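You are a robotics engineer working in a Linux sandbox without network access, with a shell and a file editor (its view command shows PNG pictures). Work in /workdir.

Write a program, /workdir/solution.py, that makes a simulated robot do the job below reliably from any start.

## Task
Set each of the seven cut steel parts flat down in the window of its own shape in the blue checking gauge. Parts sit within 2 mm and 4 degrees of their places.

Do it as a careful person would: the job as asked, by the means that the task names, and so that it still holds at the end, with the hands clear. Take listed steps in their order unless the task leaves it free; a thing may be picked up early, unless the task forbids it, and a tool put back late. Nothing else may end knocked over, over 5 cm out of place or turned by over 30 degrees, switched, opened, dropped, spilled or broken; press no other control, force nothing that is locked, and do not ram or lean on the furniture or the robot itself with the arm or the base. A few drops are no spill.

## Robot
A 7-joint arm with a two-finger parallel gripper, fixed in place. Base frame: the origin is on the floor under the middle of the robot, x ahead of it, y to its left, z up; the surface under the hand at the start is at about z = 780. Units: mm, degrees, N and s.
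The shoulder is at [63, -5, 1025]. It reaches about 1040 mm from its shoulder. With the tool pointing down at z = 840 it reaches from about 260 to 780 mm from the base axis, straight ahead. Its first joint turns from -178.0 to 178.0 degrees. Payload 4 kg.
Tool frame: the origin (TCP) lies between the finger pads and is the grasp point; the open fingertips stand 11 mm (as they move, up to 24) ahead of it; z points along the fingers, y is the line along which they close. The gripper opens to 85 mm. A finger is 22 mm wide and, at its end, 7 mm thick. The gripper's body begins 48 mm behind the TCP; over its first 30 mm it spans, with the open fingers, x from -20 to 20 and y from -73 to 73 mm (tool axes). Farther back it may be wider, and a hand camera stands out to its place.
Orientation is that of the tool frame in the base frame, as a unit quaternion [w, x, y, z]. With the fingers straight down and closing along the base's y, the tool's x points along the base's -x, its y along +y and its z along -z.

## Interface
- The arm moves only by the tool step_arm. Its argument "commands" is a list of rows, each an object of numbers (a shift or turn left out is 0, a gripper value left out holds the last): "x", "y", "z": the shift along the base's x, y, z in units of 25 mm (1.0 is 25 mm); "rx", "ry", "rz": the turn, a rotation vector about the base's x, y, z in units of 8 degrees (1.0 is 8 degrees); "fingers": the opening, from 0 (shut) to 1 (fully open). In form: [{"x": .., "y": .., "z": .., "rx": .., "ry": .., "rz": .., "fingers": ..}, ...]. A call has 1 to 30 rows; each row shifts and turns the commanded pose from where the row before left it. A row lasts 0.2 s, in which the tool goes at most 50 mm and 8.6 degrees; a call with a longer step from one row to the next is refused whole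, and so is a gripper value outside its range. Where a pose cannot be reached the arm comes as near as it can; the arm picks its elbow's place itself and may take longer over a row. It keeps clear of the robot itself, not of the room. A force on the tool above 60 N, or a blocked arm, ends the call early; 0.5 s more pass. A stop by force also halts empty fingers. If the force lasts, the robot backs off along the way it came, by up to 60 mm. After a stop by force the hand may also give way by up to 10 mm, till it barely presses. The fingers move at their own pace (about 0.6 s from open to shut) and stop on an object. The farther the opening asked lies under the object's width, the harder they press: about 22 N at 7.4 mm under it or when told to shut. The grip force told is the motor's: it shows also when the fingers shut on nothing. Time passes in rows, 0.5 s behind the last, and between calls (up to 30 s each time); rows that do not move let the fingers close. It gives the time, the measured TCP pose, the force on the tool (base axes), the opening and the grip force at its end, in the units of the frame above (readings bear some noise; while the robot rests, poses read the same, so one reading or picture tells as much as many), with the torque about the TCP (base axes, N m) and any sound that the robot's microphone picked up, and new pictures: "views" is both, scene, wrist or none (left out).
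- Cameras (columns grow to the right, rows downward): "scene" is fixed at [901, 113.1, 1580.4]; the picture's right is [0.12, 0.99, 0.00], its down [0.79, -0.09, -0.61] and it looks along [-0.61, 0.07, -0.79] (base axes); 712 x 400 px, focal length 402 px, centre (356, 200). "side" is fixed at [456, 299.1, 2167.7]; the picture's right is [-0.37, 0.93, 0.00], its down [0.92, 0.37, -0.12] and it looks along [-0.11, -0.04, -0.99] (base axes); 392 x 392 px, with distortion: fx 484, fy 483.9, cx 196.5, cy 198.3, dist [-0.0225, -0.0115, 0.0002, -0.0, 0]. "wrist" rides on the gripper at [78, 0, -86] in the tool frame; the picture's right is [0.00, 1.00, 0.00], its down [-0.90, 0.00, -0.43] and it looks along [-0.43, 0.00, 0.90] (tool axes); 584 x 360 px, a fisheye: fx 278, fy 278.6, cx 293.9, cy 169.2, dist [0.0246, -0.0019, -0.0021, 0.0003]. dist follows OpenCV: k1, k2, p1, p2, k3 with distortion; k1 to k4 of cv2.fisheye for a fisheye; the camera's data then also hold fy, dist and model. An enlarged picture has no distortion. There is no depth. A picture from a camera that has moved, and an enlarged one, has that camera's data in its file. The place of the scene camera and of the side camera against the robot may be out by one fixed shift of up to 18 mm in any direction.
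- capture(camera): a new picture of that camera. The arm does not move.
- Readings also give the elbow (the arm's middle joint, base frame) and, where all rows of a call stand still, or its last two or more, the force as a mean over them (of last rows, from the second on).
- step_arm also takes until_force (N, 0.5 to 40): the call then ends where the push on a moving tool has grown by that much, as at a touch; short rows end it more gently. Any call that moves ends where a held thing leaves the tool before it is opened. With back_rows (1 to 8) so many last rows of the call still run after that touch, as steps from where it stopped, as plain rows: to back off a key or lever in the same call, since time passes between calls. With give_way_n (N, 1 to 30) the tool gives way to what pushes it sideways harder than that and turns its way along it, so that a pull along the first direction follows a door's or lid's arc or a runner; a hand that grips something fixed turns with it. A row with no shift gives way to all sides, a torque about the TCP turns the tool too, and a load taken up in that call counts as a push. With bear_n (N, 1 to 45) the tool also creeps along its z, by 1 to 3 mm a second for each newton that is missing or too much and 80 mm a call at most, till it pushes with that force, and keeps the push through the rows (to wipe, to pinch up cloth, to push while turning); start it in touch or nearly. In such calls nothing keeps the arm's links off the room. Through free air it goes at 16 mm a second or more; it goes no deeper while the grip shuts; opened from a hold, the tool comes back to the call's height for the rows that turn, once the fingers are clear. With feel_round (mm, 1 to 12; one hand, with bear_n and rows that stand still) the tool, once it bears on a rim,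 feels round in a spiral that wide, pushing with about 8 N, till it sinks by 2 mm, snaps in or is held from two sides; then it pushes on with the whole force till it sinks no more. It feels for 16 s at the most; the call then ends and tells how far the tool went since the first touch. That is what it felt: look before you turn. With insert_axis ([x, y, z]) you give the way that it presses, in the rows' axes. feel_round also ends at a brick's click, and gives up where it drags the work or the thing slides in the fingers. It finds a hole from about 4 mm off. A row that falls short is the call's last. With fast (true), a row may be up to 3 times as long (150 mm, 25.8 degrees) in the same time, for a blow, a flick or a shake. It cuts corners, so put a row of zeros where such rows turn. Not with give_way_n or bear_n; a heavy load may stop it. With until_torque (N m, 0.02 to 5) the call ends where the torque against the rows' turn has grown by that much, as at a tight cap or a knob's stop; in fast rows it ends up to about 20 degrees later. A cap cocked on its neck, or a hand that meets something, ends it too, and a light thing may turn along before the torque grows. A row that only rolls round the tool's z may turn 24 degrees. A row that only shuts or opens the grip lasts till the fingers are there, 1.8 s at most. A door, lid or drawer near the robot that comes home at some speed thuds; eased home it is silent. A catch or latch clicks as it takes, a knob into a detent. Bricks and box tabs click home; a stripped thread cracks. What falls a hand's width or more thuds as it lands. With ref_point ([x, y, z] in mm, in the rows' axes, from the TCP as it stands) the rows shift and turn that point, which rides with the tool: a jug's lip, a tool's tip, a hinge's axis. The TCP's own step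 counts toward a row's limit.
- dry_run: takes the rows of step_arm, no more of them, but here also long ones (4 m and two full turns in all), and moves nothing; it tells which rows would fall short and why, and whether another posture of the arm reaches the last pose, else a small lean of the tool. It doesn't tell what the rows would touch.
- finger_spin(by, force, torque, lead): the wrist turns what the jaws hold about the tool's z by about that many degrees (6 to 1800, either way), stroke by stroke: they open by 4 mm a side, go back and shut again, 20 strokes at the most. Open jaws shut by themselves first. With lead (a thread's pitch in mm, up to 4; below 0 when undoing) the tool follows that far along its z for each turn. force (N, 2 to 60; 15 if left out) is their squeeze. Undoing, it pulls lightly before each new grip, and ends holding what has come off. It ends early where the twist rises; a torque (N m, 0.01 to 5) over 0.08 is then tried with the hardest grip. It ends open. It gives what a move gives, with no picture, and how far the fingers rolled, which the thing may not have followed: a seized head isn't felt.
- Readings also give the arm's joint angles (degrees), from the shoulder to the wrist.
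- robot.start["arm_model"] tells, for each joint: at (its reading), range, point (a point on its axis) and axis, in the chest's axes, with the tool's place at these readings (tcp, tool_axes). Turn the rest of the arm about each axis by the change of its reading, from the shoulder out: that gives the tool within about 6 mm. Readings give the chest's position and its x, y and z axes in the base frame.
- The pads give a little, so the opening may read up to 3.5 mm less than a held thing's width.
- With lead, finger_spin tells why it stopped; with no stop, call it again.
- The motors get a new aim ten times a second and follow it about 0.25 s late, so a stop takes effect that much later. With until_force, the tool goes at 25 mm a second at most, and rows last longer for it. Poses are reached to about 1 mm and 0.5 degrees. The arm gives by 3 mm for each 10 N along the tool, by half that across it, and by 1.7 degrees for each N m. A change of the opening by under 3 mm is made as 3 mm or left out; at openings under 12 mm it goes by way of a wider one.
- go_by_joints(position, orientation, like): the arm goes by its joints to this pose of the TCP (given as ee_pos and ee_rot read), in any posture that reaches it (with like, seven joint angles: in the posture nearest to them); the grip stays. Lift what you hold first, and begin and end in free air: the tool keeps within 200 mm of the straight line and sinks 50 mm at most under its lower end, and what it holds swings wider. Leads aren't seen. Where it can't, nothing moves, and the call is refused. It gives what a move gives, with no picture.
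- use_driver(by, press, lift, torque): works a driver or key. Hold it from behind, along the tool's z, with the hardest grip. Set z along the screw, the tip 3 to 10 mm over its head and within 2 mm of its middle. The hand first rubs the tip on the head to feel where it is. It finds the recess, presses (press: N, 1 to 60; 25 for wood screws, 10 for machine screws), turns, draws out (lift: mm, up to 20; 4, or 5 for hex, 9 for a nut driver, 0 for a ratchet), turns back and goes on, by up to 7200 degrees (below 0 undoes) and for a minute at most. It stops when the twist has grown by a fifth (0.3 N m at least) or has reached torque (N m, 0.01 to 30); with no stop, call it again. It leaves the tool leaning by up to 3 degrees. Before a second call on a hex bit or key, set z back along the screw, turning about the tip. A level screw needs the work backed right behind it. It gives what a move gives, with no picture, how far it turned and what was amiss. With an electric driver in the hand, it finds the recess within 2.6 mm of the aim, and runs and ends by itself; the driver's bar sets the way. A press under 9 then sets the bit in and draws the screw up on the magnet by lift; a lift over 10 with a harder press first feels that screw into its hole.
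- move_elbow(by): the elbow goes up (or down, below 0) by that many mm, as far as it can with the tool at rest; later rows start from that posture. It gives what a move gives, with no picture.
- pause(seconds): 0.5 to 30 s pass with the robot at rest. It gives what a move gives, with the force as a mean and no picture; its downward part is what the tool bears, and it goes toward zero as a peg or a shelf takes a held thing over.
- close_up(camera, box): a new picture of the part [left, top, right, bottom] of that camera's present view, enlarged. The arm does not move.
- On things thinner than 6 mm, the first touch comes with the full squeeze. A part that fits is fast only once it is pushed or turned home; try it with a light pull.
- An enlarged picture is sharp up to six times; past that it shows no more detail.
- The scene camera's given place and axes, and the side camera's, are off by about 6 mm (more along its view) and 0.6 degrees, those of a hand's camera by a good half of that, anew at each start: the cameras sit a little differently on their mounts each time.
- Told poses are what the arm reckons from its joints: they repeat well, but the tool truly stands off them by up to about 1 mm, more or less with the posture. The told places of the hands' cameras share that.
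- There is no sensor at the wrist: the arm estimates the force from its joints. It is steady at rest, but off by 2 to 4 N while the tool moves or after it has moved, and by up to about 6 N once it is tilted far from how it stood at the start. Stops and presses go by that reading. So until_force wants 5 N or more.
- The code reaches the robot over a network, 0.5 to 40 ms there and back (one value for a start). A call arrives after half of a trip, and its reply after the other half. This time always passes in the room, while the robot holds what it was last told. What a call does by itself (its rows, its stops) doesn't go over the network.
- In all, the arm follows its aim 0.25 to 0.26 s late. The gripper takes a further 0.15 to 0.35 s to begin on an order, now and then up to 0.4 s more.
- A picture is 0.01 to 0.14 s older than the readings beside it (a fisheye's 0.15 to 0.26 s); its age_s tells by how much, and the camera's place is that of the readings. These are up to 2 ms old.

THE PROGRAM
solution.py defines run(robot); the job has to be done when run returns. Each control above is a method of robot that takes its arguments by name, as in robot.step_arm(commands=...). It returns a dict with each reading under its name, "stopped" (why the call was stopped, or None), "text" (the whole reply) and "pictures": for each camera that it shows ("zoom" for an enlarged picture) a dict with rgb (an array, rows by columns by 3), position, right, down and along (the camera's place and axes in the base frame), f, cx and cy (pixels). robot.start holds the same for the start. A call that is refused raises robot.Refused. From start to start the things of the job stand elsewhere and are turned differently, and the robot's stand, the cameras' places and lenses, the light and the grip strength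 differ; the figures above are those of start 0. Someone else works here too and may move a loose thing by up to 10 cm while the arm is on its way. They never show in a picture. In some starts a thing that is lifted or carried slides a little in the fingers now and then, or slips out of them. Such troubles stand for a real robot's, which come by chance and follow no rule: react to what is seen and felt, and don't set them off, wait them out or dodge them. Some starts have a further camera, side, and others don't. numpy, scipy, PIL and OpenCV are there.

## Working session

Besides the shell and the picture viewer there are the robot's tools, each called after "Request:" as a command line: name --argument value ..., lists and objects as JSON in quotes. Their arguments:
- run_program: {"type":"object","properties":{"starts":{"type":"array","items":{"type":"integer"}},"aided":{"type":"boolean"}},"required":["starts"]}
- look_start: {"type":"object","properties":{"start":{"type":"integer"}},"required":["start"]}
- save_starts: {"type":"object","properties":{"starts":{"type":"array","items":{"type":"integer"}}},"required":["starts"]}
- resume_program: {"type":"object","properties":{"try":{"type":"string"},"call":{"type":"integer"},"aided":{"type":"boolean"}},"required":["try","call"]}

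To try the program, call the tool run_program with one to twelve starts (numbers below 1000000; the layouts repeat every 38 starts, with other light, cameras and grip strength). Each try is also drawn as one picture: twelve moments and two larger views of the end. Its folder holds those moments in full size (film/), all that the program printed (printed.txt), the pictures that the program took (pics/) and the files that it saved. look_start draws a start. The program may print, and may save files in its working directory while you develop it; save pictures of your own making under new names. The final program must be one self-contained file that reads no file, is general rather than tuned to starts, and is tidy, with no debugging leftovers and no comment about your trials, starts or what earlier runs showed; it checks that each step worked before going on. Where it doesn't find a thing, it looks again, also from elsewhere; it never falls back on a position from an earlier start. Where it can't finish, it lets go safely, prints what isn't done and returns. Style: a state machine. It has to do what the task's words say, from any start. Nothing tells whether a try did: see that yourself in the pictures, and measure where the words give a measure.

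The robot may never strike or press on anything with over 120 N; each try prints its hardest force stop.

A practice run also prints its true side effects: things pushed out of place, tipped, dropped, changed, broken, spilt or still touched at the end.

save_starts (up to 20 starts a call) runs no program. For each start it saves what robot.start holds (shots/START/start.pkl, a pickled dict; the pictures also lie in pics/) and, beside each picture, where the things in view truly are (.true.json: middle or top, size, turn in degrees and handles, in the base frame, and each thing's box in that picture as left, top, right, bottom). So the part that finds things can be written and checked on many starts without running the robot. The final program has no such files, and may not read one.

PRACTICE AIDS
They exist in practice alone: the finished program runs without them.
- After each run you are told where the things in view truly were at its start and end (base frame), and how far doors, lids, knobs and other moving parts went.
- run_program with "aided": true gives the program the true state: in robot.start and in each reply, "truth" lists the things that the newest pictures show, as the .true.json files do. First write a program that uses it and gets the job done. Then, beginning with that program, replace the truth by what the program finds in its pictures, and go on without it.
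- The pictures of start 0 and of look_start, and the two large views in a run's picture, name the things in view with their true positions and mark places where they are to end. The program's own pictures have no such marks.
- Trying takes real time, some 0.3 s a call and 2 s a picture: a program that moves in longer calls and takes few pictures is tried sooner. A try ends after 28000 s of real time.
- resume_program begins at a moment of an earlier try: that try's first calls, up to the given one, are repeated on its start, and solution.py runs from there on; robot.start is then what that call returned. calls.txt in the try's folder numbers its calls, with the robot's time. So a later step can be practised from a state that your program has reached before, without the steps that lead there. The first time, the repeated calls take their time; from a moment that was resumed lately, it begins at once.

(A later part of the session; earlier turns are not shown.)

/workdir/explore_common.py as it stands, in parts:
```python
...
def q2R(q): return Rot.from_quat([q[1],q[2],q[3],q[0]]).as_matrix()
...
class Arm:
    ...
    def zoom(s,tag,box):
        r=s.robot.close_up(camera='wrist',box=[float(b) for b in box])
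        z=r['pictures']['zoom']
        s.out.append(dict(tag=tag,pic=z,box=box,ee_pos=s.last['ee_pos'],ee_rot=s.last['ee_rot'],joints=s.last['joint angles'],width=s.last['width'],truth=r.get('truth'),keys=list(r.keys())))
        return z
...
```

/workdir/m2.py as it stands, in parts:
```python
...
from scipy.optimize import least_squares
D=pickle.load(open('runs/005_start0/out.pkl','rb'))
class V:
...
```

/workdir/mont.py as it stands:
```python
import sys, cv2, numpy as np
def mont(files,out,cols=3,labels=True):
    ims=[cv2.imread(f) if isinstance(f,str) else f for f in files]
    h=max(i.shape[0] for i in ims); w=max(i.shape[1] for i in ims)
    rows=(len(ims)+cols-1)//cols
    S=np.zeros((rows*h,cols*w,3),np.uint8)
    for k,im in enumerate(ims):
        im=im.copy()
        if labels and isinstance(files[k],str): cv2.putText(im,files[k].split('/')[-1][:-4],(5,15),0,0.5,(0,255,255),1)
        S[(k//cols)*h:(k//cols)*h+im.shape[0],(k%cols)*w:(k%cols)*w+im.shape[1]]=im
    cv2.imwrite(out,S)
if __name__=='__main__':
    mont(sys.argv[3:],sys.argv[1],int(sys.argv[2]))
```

View /workdir/v/a.png

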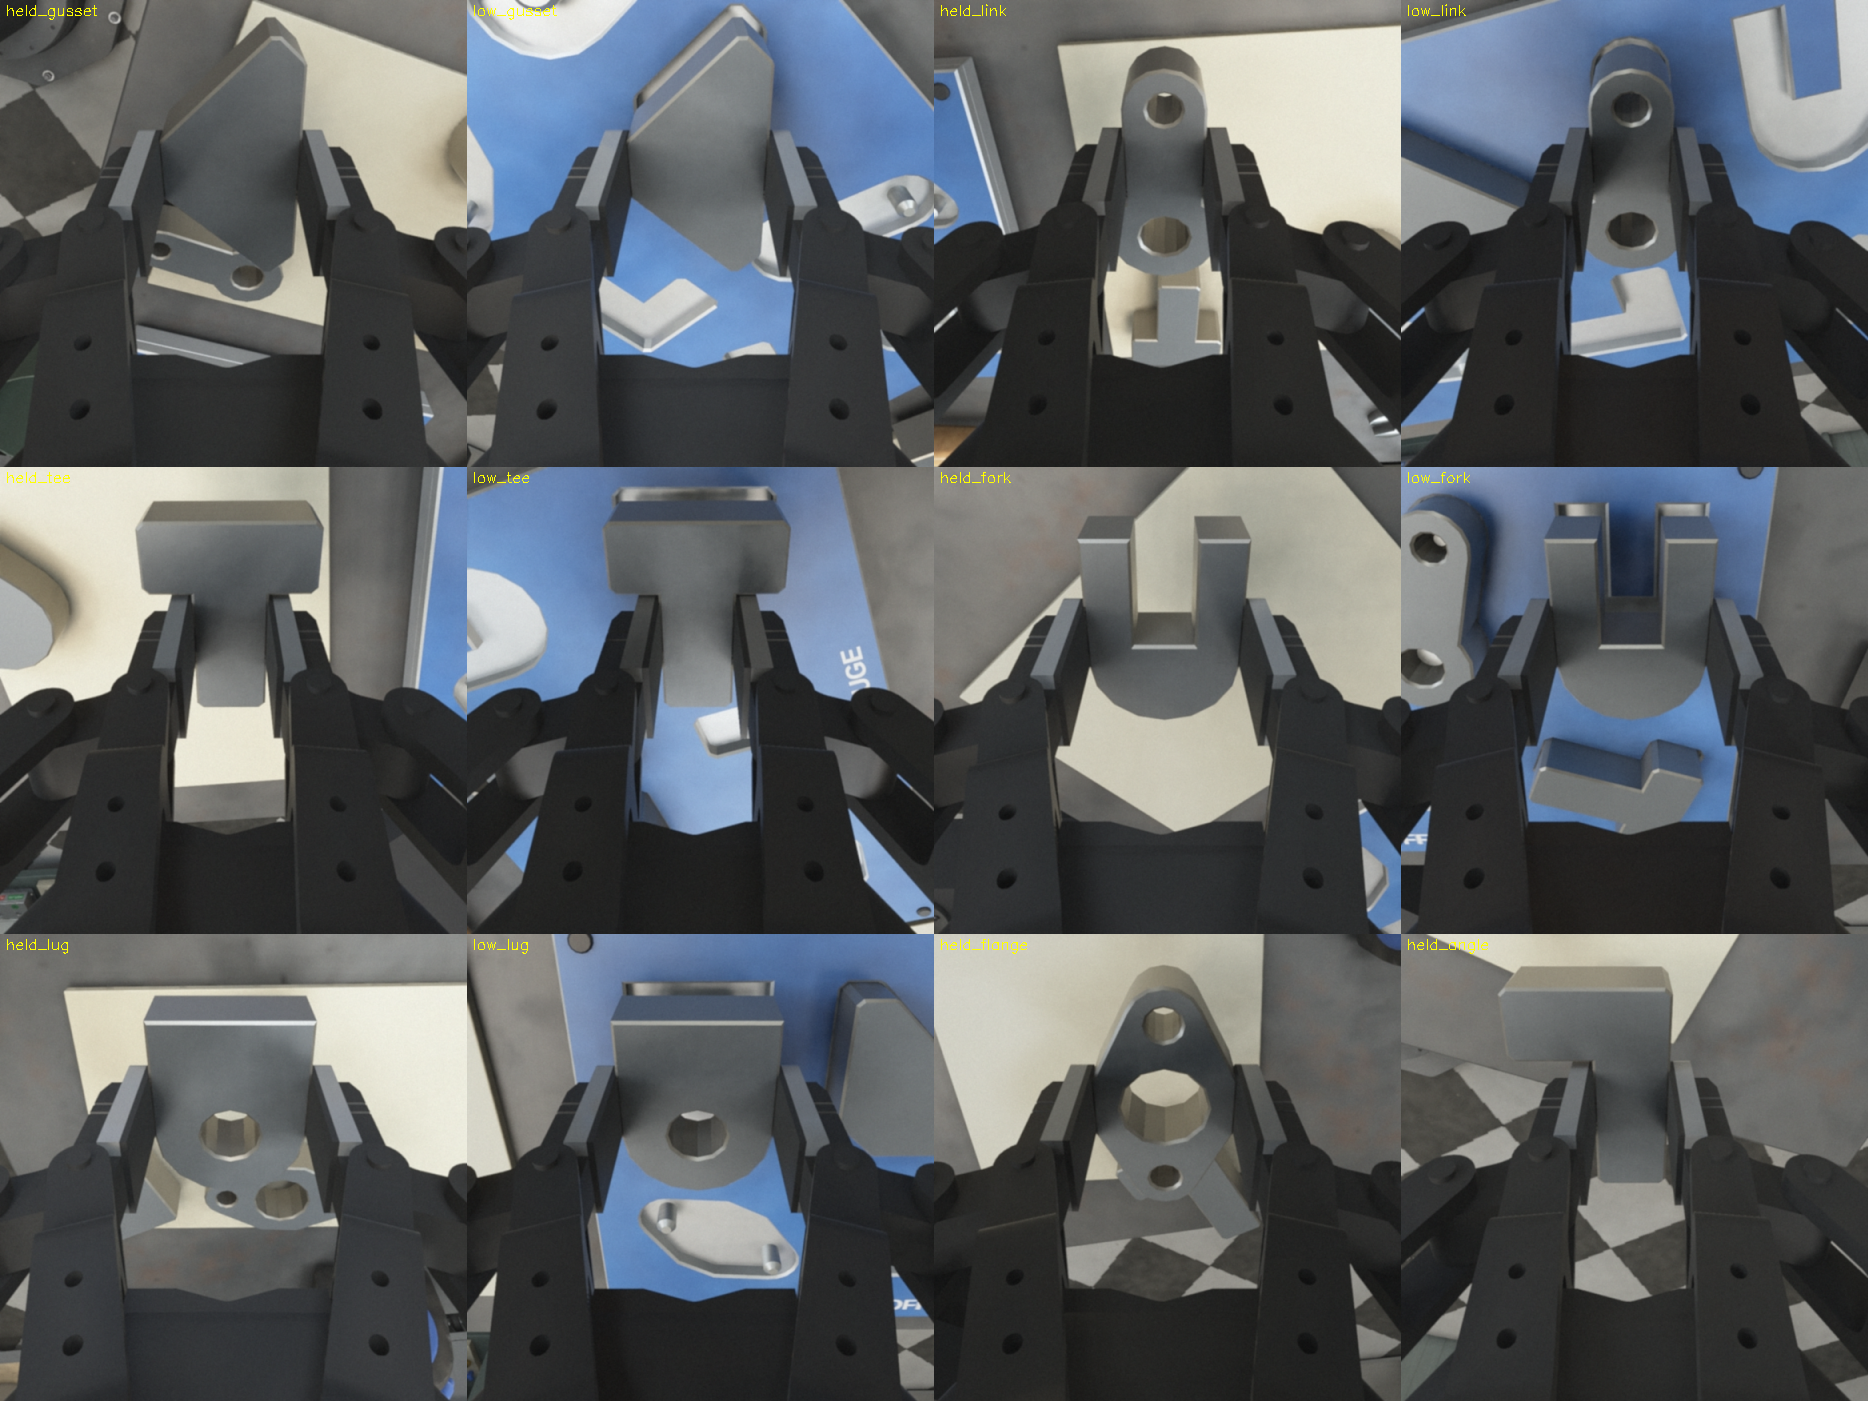

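```bash
mkdir -p /workdir/src; cd /workdir/src; cat > a_geometry.py <<'E'
"""Set seven cut steel parts into their windows in the blue checking gauge.

Units are mm, degrees and N. A pose is a 4x4 matrix, in the base frame unless said otherwise.
A part's frame lies in the middle of its upper face, the gauge's frame in the middle of its
blue face; z points out of these faces.
"""
import itertools

import cv2
import numpy as np
from scipy.ndimage import gaussian_filter1d, maximum_filter, minimum_filter1d
from scipy.optimize import least_squares
from scipy.spatial.transform import Rotation

BENCH_Z = 780.0          # rough height of the bench; the gauge's face gives the exact one
BOARD_HEIGHT = 5.0       # the boards on which the parts lie
THICKNESS = 20.0         # of every part
CHAMFER = 0.8            # on every edge of the parts and of the gauge
GAUGE_SIZE = (300.0, 200.0)
GAUGE_HEIGHT = 19.0      # blue face above the bench
WINDOW_DEPTH = 6.0
WINDOW_MARGIN = 1.6      # a window's mouth is this much wider than its part, all round
PIN_HEIGHT = 5.0         # locating pins above the blue face


# ---------------------------------------------------------------- poses

def make_pose(rotation=None, position=(0.0, 0.0, 0.0)):
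    pose = np.eye(4)
    if rotation is not None:
        pose[:3, :3] = rotation
    pose[:3, 3] = position
    return pose


def shift(x=0.0, y=0.0, z=0.0):
    return make_pose(position=(x, y, z))


def turn(x=0.0, y=0.0, z=0.0):
    """The pose of a rotation vector."""
    return make_pose(Rotation.from_rotvec((x, y, z), degrees=True).as_matrix())


def inverse(pose):
    return make_pose(pose[:3, :3].T, -pose[:3, :3].T @ pose[:3, 3])


def apply(pose, points):
    return points @ pose[:3, :3].T + pose[:3, 3]


def rotation_vector(pose):
    return Rotation.from_matrix(pose[:3, :3]).as_rotvec(degrees=True)


def distance(a, b):
    return float(np.linalg.norm(a[:3, 3] - b[:3, 3]))


def angle_between(a, b):
    return float(np.linalg.norm(rotation_vector(inverse(a) @ b)))


def tilt_of(pose):
    """How far a pose's z axis is from the vertical."""
    return float(np.degrees(np.arccos(min(1.0, abs(pose[2, 2])))))


def yaw_of(pose):
    return float(np.degrees(np.arctan2(pose[1, 0], pose[0, 0])))


def wrap(angle):
    return (angle + 180.0) % 360.0 - 180.0


def unit(vectors):
    return vectors / np.linalg.norm(vectors, axis=-1, keepdims=True)


def at_height(points, z=0.0):
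    """Plane points as points in space."""
    points = np.asarray(points, float)
    return np.concatenate([points, np.full(points.shape[:-1] + (1,), z)], axis=-1)


# ---------------------------------------------------------------- shapes

def arc(x, y, radius, start, end, sides):
    angles = np.radians(np.linspace(start, end, sides + 1))
    return [(x + radius * np.cos(a), y + radius * np.sin(a)) for a in angles]


def edge_samples(polygon, offset, spacing):
    """Points along a polygon's edges, moved by offset to their right, and those normals."""
    points, normals = [], []
    for a, b in zip(polygon, np.roll(polygon, -1, axis=0)):
        length = np.linalg.norm(b - a)
        normal = np.array([b[1] - a[1], a[0] - b[0]]) / length
        usable = length - 2.0
        count = int(round(usable / spacing))
        for k in range(count):
            along = 1.0 + usable * (k + 0.5) / count
            points.append(a + (b - a) * along / length + offset * normal)
            normals.append(normal)
    return at_height(points), at_height(normals)


class Shape:
    """The drawing of a part: outline (anticlockwise), holes, and the ways to grip it.

    A grip is (x, y, direction of closing, width). Grips are listed best first.
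    """

    def __init__(self, outline, holes, grips, half_turn=False):
        self.outline = np.array(outline, float)
        self.holes = [np.array(arc(x, y, r, 360, 30, 11)) for x, y, r in holes]
        self.grips = grips
        self.symmetries = [turn(), turn(z=180)] if half_turn else [turn()]
        self.corners = np.vstack([at_height(self.outline), at_height(self.outline, -THICKNESS)])
        rings = [edge_samples(ring, -CHAMFER, 1.5) for ring in [self.outline] + self.holes]
        self.face_edge = tuple(np.vstack(column) for column in zip(*rings))
        self.window_edge = edge_samples(self.outline, WINDOW_MARGIN, 1.5)
        grid = np.array(list(itertools.product(np.arange(-40, 41, 4.0), repeat=2)))
        depth = np.max([self.outside(grid)] + [-polygon_distance(h, grid) for h in self.holes], 0)
        self.face_inside = at_height(grid[depth < -3.5])

    def outside(self, points):
        return polygon_distance(self.outline, points)

    def clearance(self, pose, points):
        """How far points are from the part when it is at this pose."""
        local = apply(inverse(pose), points)
        return prism_distance(self.outside(local[:, :2]), local[:, 2], THICKNESS)

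    def box(self, pose):
        return pose, self.corners.min(axis=0) - 1.0, self.corners.max(axis=0) + 1.0


def polygon_distance(polygon, points):
    """Distance of points from a polygon, below zero inside it."""
    contour = polygon.astype(np.float32)
    return -np.array([cv2.pointPolygonTest(contour, (x, y), True) for x, y in points.tolist()])


def prism_distance(sideways, z, thickness):
    upright = np.maximum(z, -thickness - z)
    outside = np.hypot(np.maximum(sideways, 0.0), np.maximum(upright, 0.0))
    return outside + np.minimum(np.maximum(sideways, upright), 0.0)


SHAPES = {
    "lug": Shape(
        [(-23, -30.5), (23, -30.5)] + arc(0, 7.5, 23, 0, 180, 8),
        [(0, 7.5, 9)],
        [(0, -4, 0, 46), (0, 0, 90, 61)]),
    "gusset": Shape(
        [(-30, -16), (-16, -30), (28, -30), (30, -28), (30, -18), (-18, 30), (-28, 30), (-30, 28)],
        [],
        [(-8.5, -8.5, 45, 41)]),
    "angle": Shape(
        [(-23, -32), (-21, -34), (21, -34), (23, -32), (23, -14), (21, -12), (-1, -12), (-1, 32),
         (-3, 34), (-21, 34), (-23, 32)],
        [],
        [(-12, 2, 0, 22), (-10, 0, 90, 68), (0, -21, 0, 46)]),
    "tee": Shape(
        [(-11, -30), (-9, -32), (9, -32), (11, -30), (11, 10), (23, 10), (25, 12), (25, 30),
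         (23, 32), (-23, 32), (-25, 30), (-25, 12), (-23, 10), (-11, 10)],
        [],
        [(0, -4, 0, 22), (0, 0, 90, 64), (0, 19, 0, 50)]),
    "flange": Shape(
        [(21, -9), (21, 9)] + arc(0, 27, 11, 24, 156, 6)
        + [(-21, 9), (-21, -9)] + arc(0, -27, 11, 204, 336, 6),
        [(0, 0, 13), (0, 27, 5), (0, -27, 5)],
        [(0, 0, 0, 42)], half_turn=True),
    "link": Shape(
        [(-12, -6.8)] + arc(0, -20, 18, 157.5, 382.5, 10) + [(12, -6.8)]
        + arc(0, 26, 12, 0, 180, 8),
        [(0, -20, 8), (0, 26, 5)],
        [(0, 7, 0, 24)]),
    "fork": Shape(
        arc(0, -9, 23, 180, 360, 8) + [(23, 32), (9, 32), (9, -2), (-9, -2), (-9, 32), (-23, 32)],
        [],
        [(0, 1, 0, 46)]),
}
PLATE = np.array([(-1, -1), (1, -1), (1, 1), (-1, 1)]) * np.array(GAUGE_SIZE) / 2


# ---------------------------------------------------------------- the hand

FULL_OPENING = 85.0


def fingertip(opening):
    """How far the fingertips stand ahead of the TCP; they swing forward as they close."""
    return 11.0 + 0.93 * (np.sqrt(57.15 ** 2 - (opening / 2 - 4.9) ** 2) - 43.0)


def hand_boxes(tool, opening):
    """The gripper as boxes (pose, low corner, high corner): pads, their backs, links, body."""
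    tip, gap = fingertip(opening), opening / 2
    boxes = [(tool, (-38, -45, -160), (38, 45, -52))]
    for side in (tool, tool @ turn(z=180)):
        boxes += [(side, (-11, gap, tip - 40), (11, gap + 7.5, tip)),
                  (side, (-9, gap + 7, tip - 45), (9, gap + 17, tip - 14)),
                  (side, (-19, gap + 2, tip - 60), (19, gap + 28, tip - 38)),
                  (side, (-20, min(gap, 10), -60), (20, 73, tip - 56))]
    return boxes


def hidden(eye, points, boxes):
    """Which points lie behind one of the boxes, seen from eye."""
    result = np.zeros(len(points), bool)
    for pose, low, high in boxes:
        back = inverse(pose)
        origin = apply(back, eye)
        rays = apply(back, points) - origin
        rays[rays == 0] = 1e-9
        a, b = (np.array(low) - origin) / rays, (np.array(high) - origin) / rays
        enter, leave = np.minimum(a, b).max(axis=1), np.maximum(a, b).min(axis=1)
        result |= (enter < leave) & (enter < 1.0) & (leave > 0.0)
    return result


E
cat > b_vision.py <<'E'
# ---------------------------------------------------------------- pictures

def told_camera(picture):
    axes = np.array([picture["right"], picture["down"], picture["along"]], float).T
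    return make_pose(Rotation.from_matrix(axes).as_matrix(), picture["position"])


class View:
    """A picture without distortion, its camera's pose, and the things that block its sight."""

    def __init__(self, picture, camera, tool=None, opening=FULL_OPENING):
        self.camera, self.tool = camera, tool
        self.blockers = [] if tool is None else hand_boxes(tool, opening)
        self.focal = float(picture["f"])
        self.centre = np.array([picture["cx"], picture["cy"]], float) - 0.5
        red, green, blue = np.moveaxis(np.asarray(picture["rgb"], np.float32), -1, 0)
        light = (red + green + blue) / 3
        self.colour = np.dstack([light, blue - red, green - (red + blue) / 2])
        self.blue = (blue - red) / (light + 15.0)
        self.size = np.array(light.shape[::-1])

    @property
    def eye(self):
        return self.camera[:3, 3]

    def project(self, points):
        local = apply(inverse(self.camera), points)
        return local[..., :2] / np.maximum(local[..., 2:], 1.0) * self.focal + self.centre

    def rays(self, pixels):
        return at_height((pixels - self.centre) / self.focal, 1.0) @ self.camera[:3, :3].T

    def on_level(self, pixels, z):
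        """Where the pixels' rays meet the level z."""
        rays = self.rays(pixels)
        return self.eye + rays * (z - self.eye[2]) / np.minimum(rays[:, 2:], -1e-3)

    def pixel_size(self, point):
        """The width of a pixel at this point."""
        return max(float(apply(inverse(self.camera), point)[2]), 1.0) / self.focal

    def sees(self, points, blockers=()):
        pixels = self.project(points)
        inside = np.all((pixels > 4) & (pixels < self.size - 5), axis=-1)
        return inside & ~hidden(self.eye, points, self.blockers + list(blockers))


def sample(image, pixels):
    flat = pixels.reshape(len(pixels), -1, 2).astype(np.float32)
    values = cv2.remap(image, flat, None, cv2.INTER_LINEAR, borderMode=cv2.BORDER_REPLICATE)
    return values.reshape(pixels.shape[:-1] + image.shape[2:])


def plane_grid(plane, half_x, half_y, step):
    xs, ys = np.arange(-half_x, half_x + 1e-6, step), np.arange(-half_y, half_y + 1e-6, step)
    return apply(plane, at_height(np.stack(np.meshgrid(xs, ys), axis=-1)))


# ---------------------------------------------------------------- fitting outlines to pictures

PROFILE_STEP = 0.5       # pixels
BLUE = 0.3               # least blueness of the gauge's face


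def steel_edge(view, pixels):
    """Where each profile first leaves the even face of a part: (index, found)."""
    profiles = sample(view.colour, pixels).mean(axis=2)
    slope = np.linalg.norm(gaussian_filter1d(profiles, 1.5, axis=1, order=1, mode="nearest"),
                           axis=2) / PROFILE_STEP
    noise = np.percentile(slope, 25)
    rise = slope - minimum_filter1d(slope, 9, axis=1, origin=4, mode="nearest")
    least = np.maximum(2.5 * noise + 0.3, 0.07 * slope.max(axis=1, keepdims=True))
    peak = np.zeros(slope.shape, bool)
    peak[:, 1:-1] = (slope[:, 1:-1] >= slope[:, :-2]) & (slope[:, 1:-1] > slope[:, 2:])
    peak &= rise > least
    index = np.maximum(np.argmax(peak, axis=1), 1)
    rows = np.arange(len(index))
    before, here, after = (slope[rows, index + k] for k in (-1, 0, 1))
    fraction = 0.5 * (before - after) / np.minimum(before - 2 * here + after, -1e-6)
    return index + np.clip(fraction, -0.5, 0.5), peak.any(axis=1)


def blue_edge(view, pixels):
    """Where each profile leaves the blue face of the gauge: (index, found)."""
    profiles = sample(view.colour[..., 1], pixels).mean(axis=2)
    ends = sample(view.blue, pixels[:, [0, -1]]).mean(axis=2)
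    high, low = profiles[:, :3].mean(axis=1), np.sort(profiles, axis=1)[:, :4].mean(axis=1)
    middle = (high + low) / 2
    index = np.maximum(np.argmax(profiles < middle[:, None], axis=1), 1)
    rows = np.arange(len(index))
    before, here = profiles[rows, index - 1], profiles[rows, index]
    fraction = np.clip((before - middle) / np.maximum(before - here, 1e-6), 0.0, 1.0)
    return index - 1 + fraction, (ends[:, 0] > BLUE) & (ends[:, 1] < 0.5 * ends[:, 0])


def measure_edge(view, pose, edge, finder, reach, blockers):
    """Look across a flat outline, from its material outward, for the edge in the picture.

    Gives, in the outline's frame, the visible points, for each the unit normal of the plane
    through the eye and the edge as seen, the point's distance from it, and whether it was found.
    """
    points, normals = edge
    world = apply(pose, points)
    outward = normals @ pose[:3, :3].T
    seen = view.sees(world - 1.5 * outward, blockers) & view.sees(world, blockers)
    if seen.sum() < 8 or (view.eye - pose[:3, 3]) @ pose[:3, 2] <= 0:
        return None
    points, world, outward = points[seen], world[seen], outward[seen]
    tangents = np.cross(pose[:3, 2], outward)
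    pixels = view.project(world)
    along = unit(view.project(world + 0.5 * tangents) - pixels)
    across = np.stack([along[:, 1], -along[:, 0]], axis=1)
    across *= np.sign(np.sum(across * (view.project(world + 0.5 * outward) - pixels), 1))[:, None]
    scale = 1.0 / view.pixel_size(world.mean(axis=0))
    count = int(max(reach * scale, 4.0) / PROFILE_STEP)
    steps = np.arange(-count, count + 1) * PROFILE_STEP
    sides = np.linspace(-1, 1, 5) * max(0.7 * scale, 1.5)
    grid = (pixels[:, None, None] + steps[:, None, None] * across[:, None, None]
            + sides[:, None] * along[:, None, None])
    index, found = finder(view, grid)
    rays = view.rays(pixels + ((index - count) * PROFILE_STEP)[:, None] * across)
    planes = unit(np.cross(rays, tangents))
    planes *= np.sign(np.sum(planes * outward, axis=1))[:, None]
    return points, planes @ pose[:3, :3], np.sum(planes * (view.eye - world), axis=1), found


class Fit:
    """A fitted pose, the share of the visible outline that bears it out, and how much is visible."""

    def __init__(self, pose, support=0.0, visible=0.0):
        self.pose, self.support, self.visible = pose, support, visible

    def good(self, support=0.7, visible=0.5):
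        return self.support >= support and self.visible >= visible


def fit_outline(pose, views, edge, finder, spread, reaches, prior=None, blockers=()):
    """Move a pose until its outline lies on the edges in all views.

    spread tells how far it may be from the prior pose: about and along that pose's x, y, z.
    """
    prior = pose if prior is None else prior
    stiffness = np.diag(1.0 / np.concatenate([np.radians(spread[:3]), spread[3:]]) ** 2)
    slack = 0.15 if len(views) == 1 else 0.25
    for reach in reaches:
        measured = [(view, measure_edge(view, pose, edge, finder, reach, blockers))
                    for view in views]
        measured = [(view, m) for view, m in measured if m is not None]
        if not measured:
            return Fit(pose)
        points, planes, gaps, found = (np.concatenate([m[k] for _, m in measured])
                                       for k in range(4))
        pixel = np.concatenate([np.full(len(m[0]), view.pixel_size(pose[:3, 3]))
                                for view, m in measured])
        accuracy = np.hypot(slack, 0.3 * pixel)
        jacobian = np.hstack([np.cross(points, planes), planes])
        away = inverse(prior) @ pose
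        offset = np.concatenate([np.radians(rotation_vector(away)), away[:3, 3]])
        step = np.zeros(6)
        for width in np.geomspace(max(reach - 1.5, 0.1), max(0.15 * (reach - 1.5), 0.05), 6):
            errors = gaps - jacobian @ step
            weights = 0.3 * found / accuracy ** 2 / (1 + (errors / (accuracy + width)) ** 2) ** 2
            weighted = jacobian.T * weights
            step = np.linalg.solve(weighted @ jacobian + stiffness,
                                   weighted @ gaps - stiffness @ offset)
        pose = pose @ shift(*step[3:]) @ turn(*np.degrees(step[:3]))
    errors = gaps - jacobian @ step
    on_edge = found & (np.abs(errors) < 2.2 * accuracy)
    on_chamfer = found & (errors > 0) & (errors < 1.5 * CHAMFER + accuracy)
    borne = np.where(on_edge, 1.0, 0.5 * on_chamfer)
    shares = np.split(borne, np.cumsum([len(m[0]) for _, m in measured])[:-1])
    support = min(share.mean() for share in shares)
    return Fit(pose, float(support), max(len(share) for share in shares) / len(edge[0]))


def fit_part(name, pose, views, spread, reaches=(3.5, 3.0, 2.5, 2.0, 2.0), prior=None):
    return fit_outline(pose, views, SHAPES[name].face_edge, steel_edge, spread, reaches, prior)


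E
cd ..; cat src/a_geometry.py src/b_vision.py > vis.py; cat > t1.py <<'E'
from vis import *
import pickle
from explore_common import q2R
from mont import mont
def mkview(d,X):
    tool=make_pose(q2R(d['ee_rot']),d['ee_pos']); tc=told_camera(d['pic'])
    tool[:3,:3]=tc[:3,:3]@M[:3,:3].T
    return View(d['pic'],tool@X,tool,d['width'])
st=pickle.load(open('shots/0/start.pkl','rb'))
M=inverse(make_pose(q2R(st['ee_rot']),st['ee_pos']))@told_camera(st['pictures']['wrist'])
def draw(v,name,pose,edge=None,finder=steel_edge,sc=1,blockers=()):
    edge=edge or SHAPES[name].face_edge
    c=v.colour; L=c[...,0]; g=L+c[...,2]*2/3; rb=L-c[...,2]/3
    im=np.dstack([rb+c[...,1]/2,g,rb-c[...,1]/2]).clip(0,255).astype(np.uint8)
    im=cv2.resize(im,None,fx=sc,fy=sc,interpolation=cv2.INTER_CUBIC)
    m=measure_edge(v,pose,edge,finder,2.0,blockers)
    if m is not None:
      for p,e,f in zip(v.project(apply(pose,m[0])),m[2],m[3]):
        col=(255,0,0) if not f else (0,255,0) if abs(e)<0.15 else (0,255,255) if abs(e)<0.35 else (0,0,255) if e>0 else (255,0,255)
        cv2.circle(im,tuple(np.round(((p+0.5)*sc-0.5)*16).astype(int)),20,col,-1,cv2.LINE_AA,4)
    return im
if __name__=='__main__':
    D=pickle.load(open('runs/005_start0/out.pkl','rb'))
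    P,N=edge_samples(PLATE,-CHAMFER,3)
    G=make_pose(turn(z=-45)[:3,:3],(406,294,799))
    obs=[]
    for d in D:
        if d['tag']=='gauge':
            v=mkview(d,M); f=fit_outline(G,[v],(P,N),blue_edge,[5]*3+[30]*3,[14,14,6,3,2,2]); obs.append((v.tool,inverse(v.camera)@f.pose)); print(f.support,f.visible)
    def un(x): return M@shift(*x[:3])@turn(*x[3:6]),shift(*x[6:9])@G@turn(z=x[9])
    def res(x):
        X,g=un(x); o=[]
        for t,c in obs:
            e=inverse(g)@t@X@c; o+=list(e[:3,3])+list(2*rotation_vector(e))
        return np.array(o)
    r=least_squares(res,np.zeros(10)); X,G=un(r.x); print(r.x.round(2),G[:3,3],res(r.x).reshape(-1,6).round(2))
    pickle.dump((X,G),open('X0.pkl','wb'))
    ims=[]
    for n in SHAPES:
        ds=[d for d in D if d['tag']=='part_'+n]; t=[t for t in ds[0]['truth'] if t['name']=='cut '+n][0]
        p0=shift(*t['centre'][:2],805)@turn(z=t['yaw'])
        vs=[mkview(d,X) for d in ds]
        for vv in [vs]+[[v] for v in vs]:
            f=fit_part(n,p0,vv,[10,10,10,10,10,10]); e=inverse(p0)@f.pose
            print(n,len(vv),round(f.support,2),round(f.visible,2),e[:3,3].round(2),rotation_vector(e).round(2))
            if len(vv)==1 and vv[0] is not vs[1]: ims.append(draw(vv[0],n,f.pose))
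    mont(ims[:12],'v/a.png',4)
E
python3 t1.py
```

```text
Traceback (most recent call last):
  File "/workdir/t1.py", line 1, in <module>
    from vis import *
  File "/workdir/vis.py", line 172, in <module>
    "flange": Shape(
              ~~~~~^
  File "/workdir/vis.py", line 123, in __init__
    self.face_edge = tuple(np.vstack(column) for column in zip(*rings))
                     ~~~~~^^^^^^^^^^^^^^^^^^^^^^^^^^^^^^^^^^^^^^^^^^^^^
  File "/workdir/vis.py", line 123, in <genexpr>
    self.face_edge = tuple(np.vstack(column) for column in zip(*rings))
                           ~~~~~~~~~^^^^^^^^
ValueError: all the input array dimensions except for the concatenation axis must match exactly, but along dimension 1, the array at index 0 has size 3 and the array at index 2 has size 1
```

View /workdir/v/a.png

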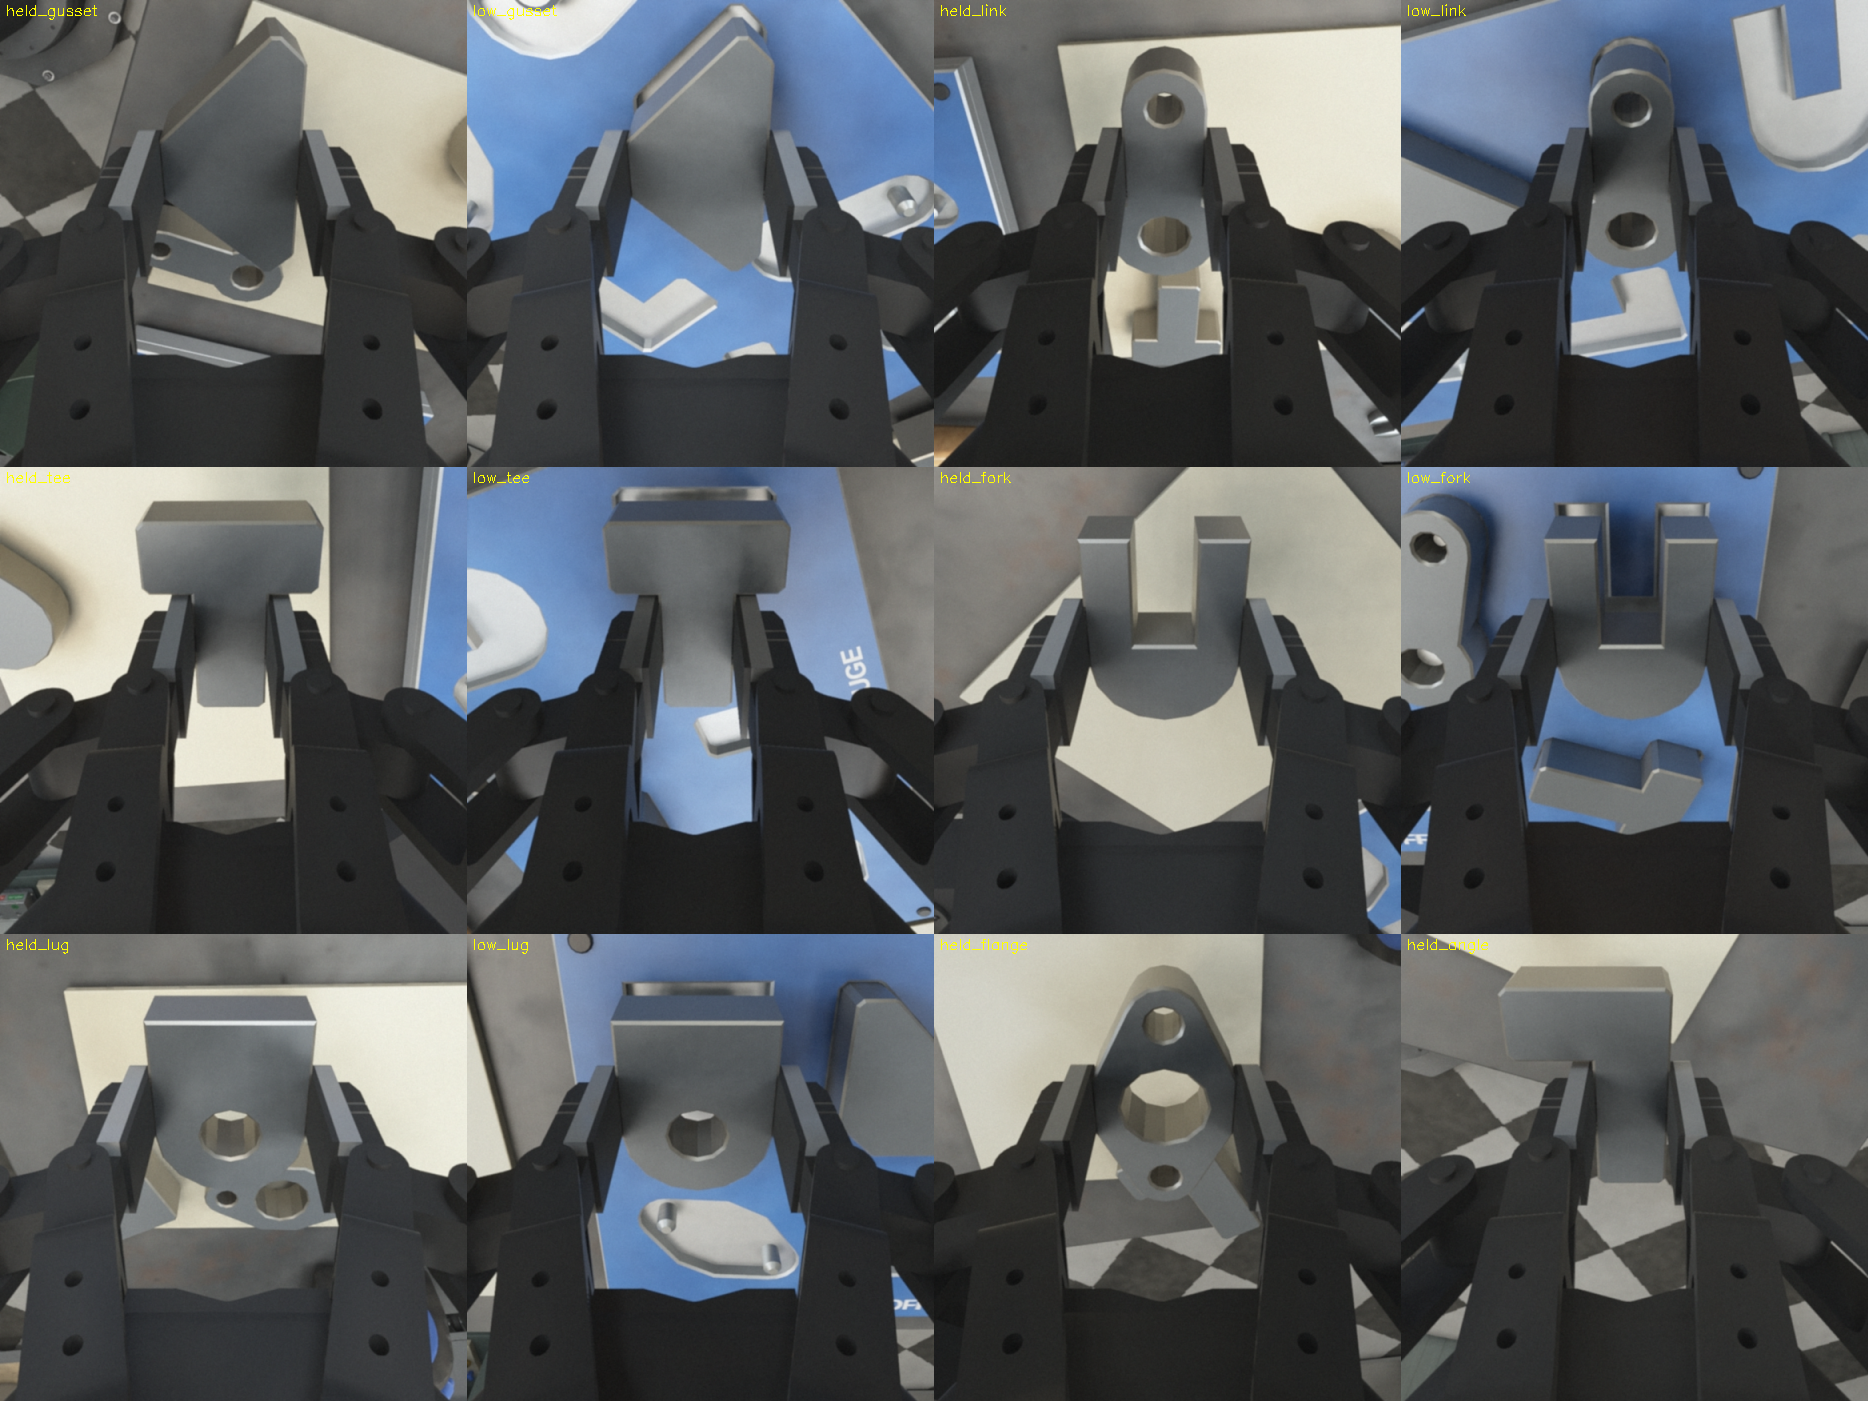

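```bash
cd /workdir; python3 - <<'E'
s=open('src/a_geometry.py').read()
a=s.index('def edge_samples'); b=s.index('class Shape')
s=s[:a]+'''def edge_samples(polygon, offset, spacing):
    """Points along a polygon's edges, moved by offset to their right, and those normals."""
    normals = unit(np.roll(polygon, -1, axis=0) - polygon) @ np.array([[0, -1], [1, 0]])
    before = np.roll(normals, 1, axis=0)
    corners = polygon + offset * (normals + before) / (1 + np.sum(normals * before, 1))[:, None]
    points, directions = [], []
    for a, b, normal in zip(corners, np.roll(corners, -1, axis=0), normals):
        usable = np.linalg.norm(b - a) - 1.0
        count = max(1, round(usable / spacing))
        points += [a + unit(b - a) * (0.5 + usable * (k + 0.5) / count) for k in range(count)]
        directions += [normal] * count
    return at_height(points), at_height(directions)


'''+s[b:]
open('src/a_geometry.py','w').write(s)
E
cat src/a_geometry.py src/b_vision.py > vis.py; time python3 t1.py
```

```text
0.9652777777777778 0.8727272727272727
0.971830985915493 0.8606060606060606
0.9566666666666667 0.9090909090909091
1.0 1.0
0.9939393939393939 1.0
1.0 1.0
1.0 1.0
[ 1.51  4.49 -3.72 -0.32  0.01 -0.02  0.1  -0.51  0.05  0.09] [406.09542326 293.49467099 799.05179919] [[-0.36  0.26 -0.08 -0.07  0.15 -0.15]
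 [-0.69  0.35 -0.22 -0.06 -0.01 -0.16]
 [-0.36  0.37  0.17  0.11  0.12 -0.16]
 [-0.41  0.01 -0.06 -0.32  0.2  -0.11]
 [-0.41  0.45 -0.16 -0.06  0.23 -0.16]
 [-0.39  0.36  0.08 -0.19  0.44 -0.31]
 [-0.34  0.24 -0.1   0.05  0.02 -0.14]]
lug 3 0.95 1.0 [-0.21 -0.66 -0.01] [ 0.64 -0.87 -0.41]
lug 1 0.95 1.0 [-0.14 -0.74  0.6 ] [-0.19  0.12 -0.34]
lug 1 0.98 1.0 [-0.27  0.01  0.36] [-0.2   0.13 -0.33]
lug 1 0.97 1.0 [-0.44 -0.97  1.07] [-0.63 -0.98 -0.49]
gusset 3 0.92 1.0 [-0.87 -0.27  0.06] [-0.66 -1.08  0.43]
gusset 1 1.0 1.0 [-0.86 -0.17  0.75] [-0.11  0.19  0.5 ]
gusset 1 0.94 1.0 [-0.16 -0.36  0.46] [ 0.07 -0.19  0.53]
gusset 1 1.0 1.0 [-0.97 -0.34  0.71] [ 0.16 -0.86  0.35]
angle 3 0.98 1.0 [ 0.09  0.19 -0.4 ] [-0.53 -1.34  0.28]
angle 1 1.0 1.0 [0.17 0.31 0.35] [-0.2   0.16  0.27]
angle 1 0.97 1.0 [-0.37  0.41  0.85] [-0.65 -0.43  0.3 ]
angle 1 1.0 1.0 [ 0.37 -0.03  0.43] [-0.06 -0.21  0.16]
tee 3 0.95 1.0 [ 0.67 -0.25 -0.1 ] [-1.01  0.03  0.38]
tee 1 1.0 1.0 [ 0.75 -0.36  0.65] [0.24 0.07 0.4 ]
tee 1 1.0 1.0 [0.82 0.14 1.13] [-0.26  1.24  0.25]
tee 1 0.97 1.0 [ 0.38 -0.64  0.39] [-0.21  0.5   0.32]
flange 3 0.92 1.0 [ 0.53 -0.04 -0.85] [ 1.05 -0.95  0.48]
flange 1 1.0 1.0 [0.48 0.05 0.69] [0.12 0.2  0.54]
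flange 1 0.96 1.0 [-0.21  0.23  0.33] [ 0.25 -1.46  0.55]
flange 1 0.99 1.0 [ 1.22 -0.48  0.57] [ 0.47 -0.28  0.46]
link 3 0.96 1.0 [ 0.16 -0.45  0.14] [-0.12  0.22 -0.25]
link 1 0.97 1.0 [ 0.09 -0.3   0.62] [-0.39 -0.8  -0.23]
link 1 0.96 1.0 [-0.02 -0.75  0.83] [-0.45  0.22 -0.32]
link 1 0.99 1.0 [ 0.43 -0.29  0.78] [-1.39  0.08  0.21]
fork 3 1.0 1.0 [0.21 0.22 0.05] [-0.56 -0.14 -0.27]
fork 1 1.0 1.0 [0.1  0.29 0.54] [-0.19  0.08 -0.21]
fork 1 0.99 1.0 [0.52 0.1  0.33] [ 0.01 -0.03 -0.18]
fork 1 0.99 1.0 [0.05 0.35 0.56] [-0.19 -0.46 -0.34]
real	0m1.492s
user	0m1.575s
sys	0m0.123s
```

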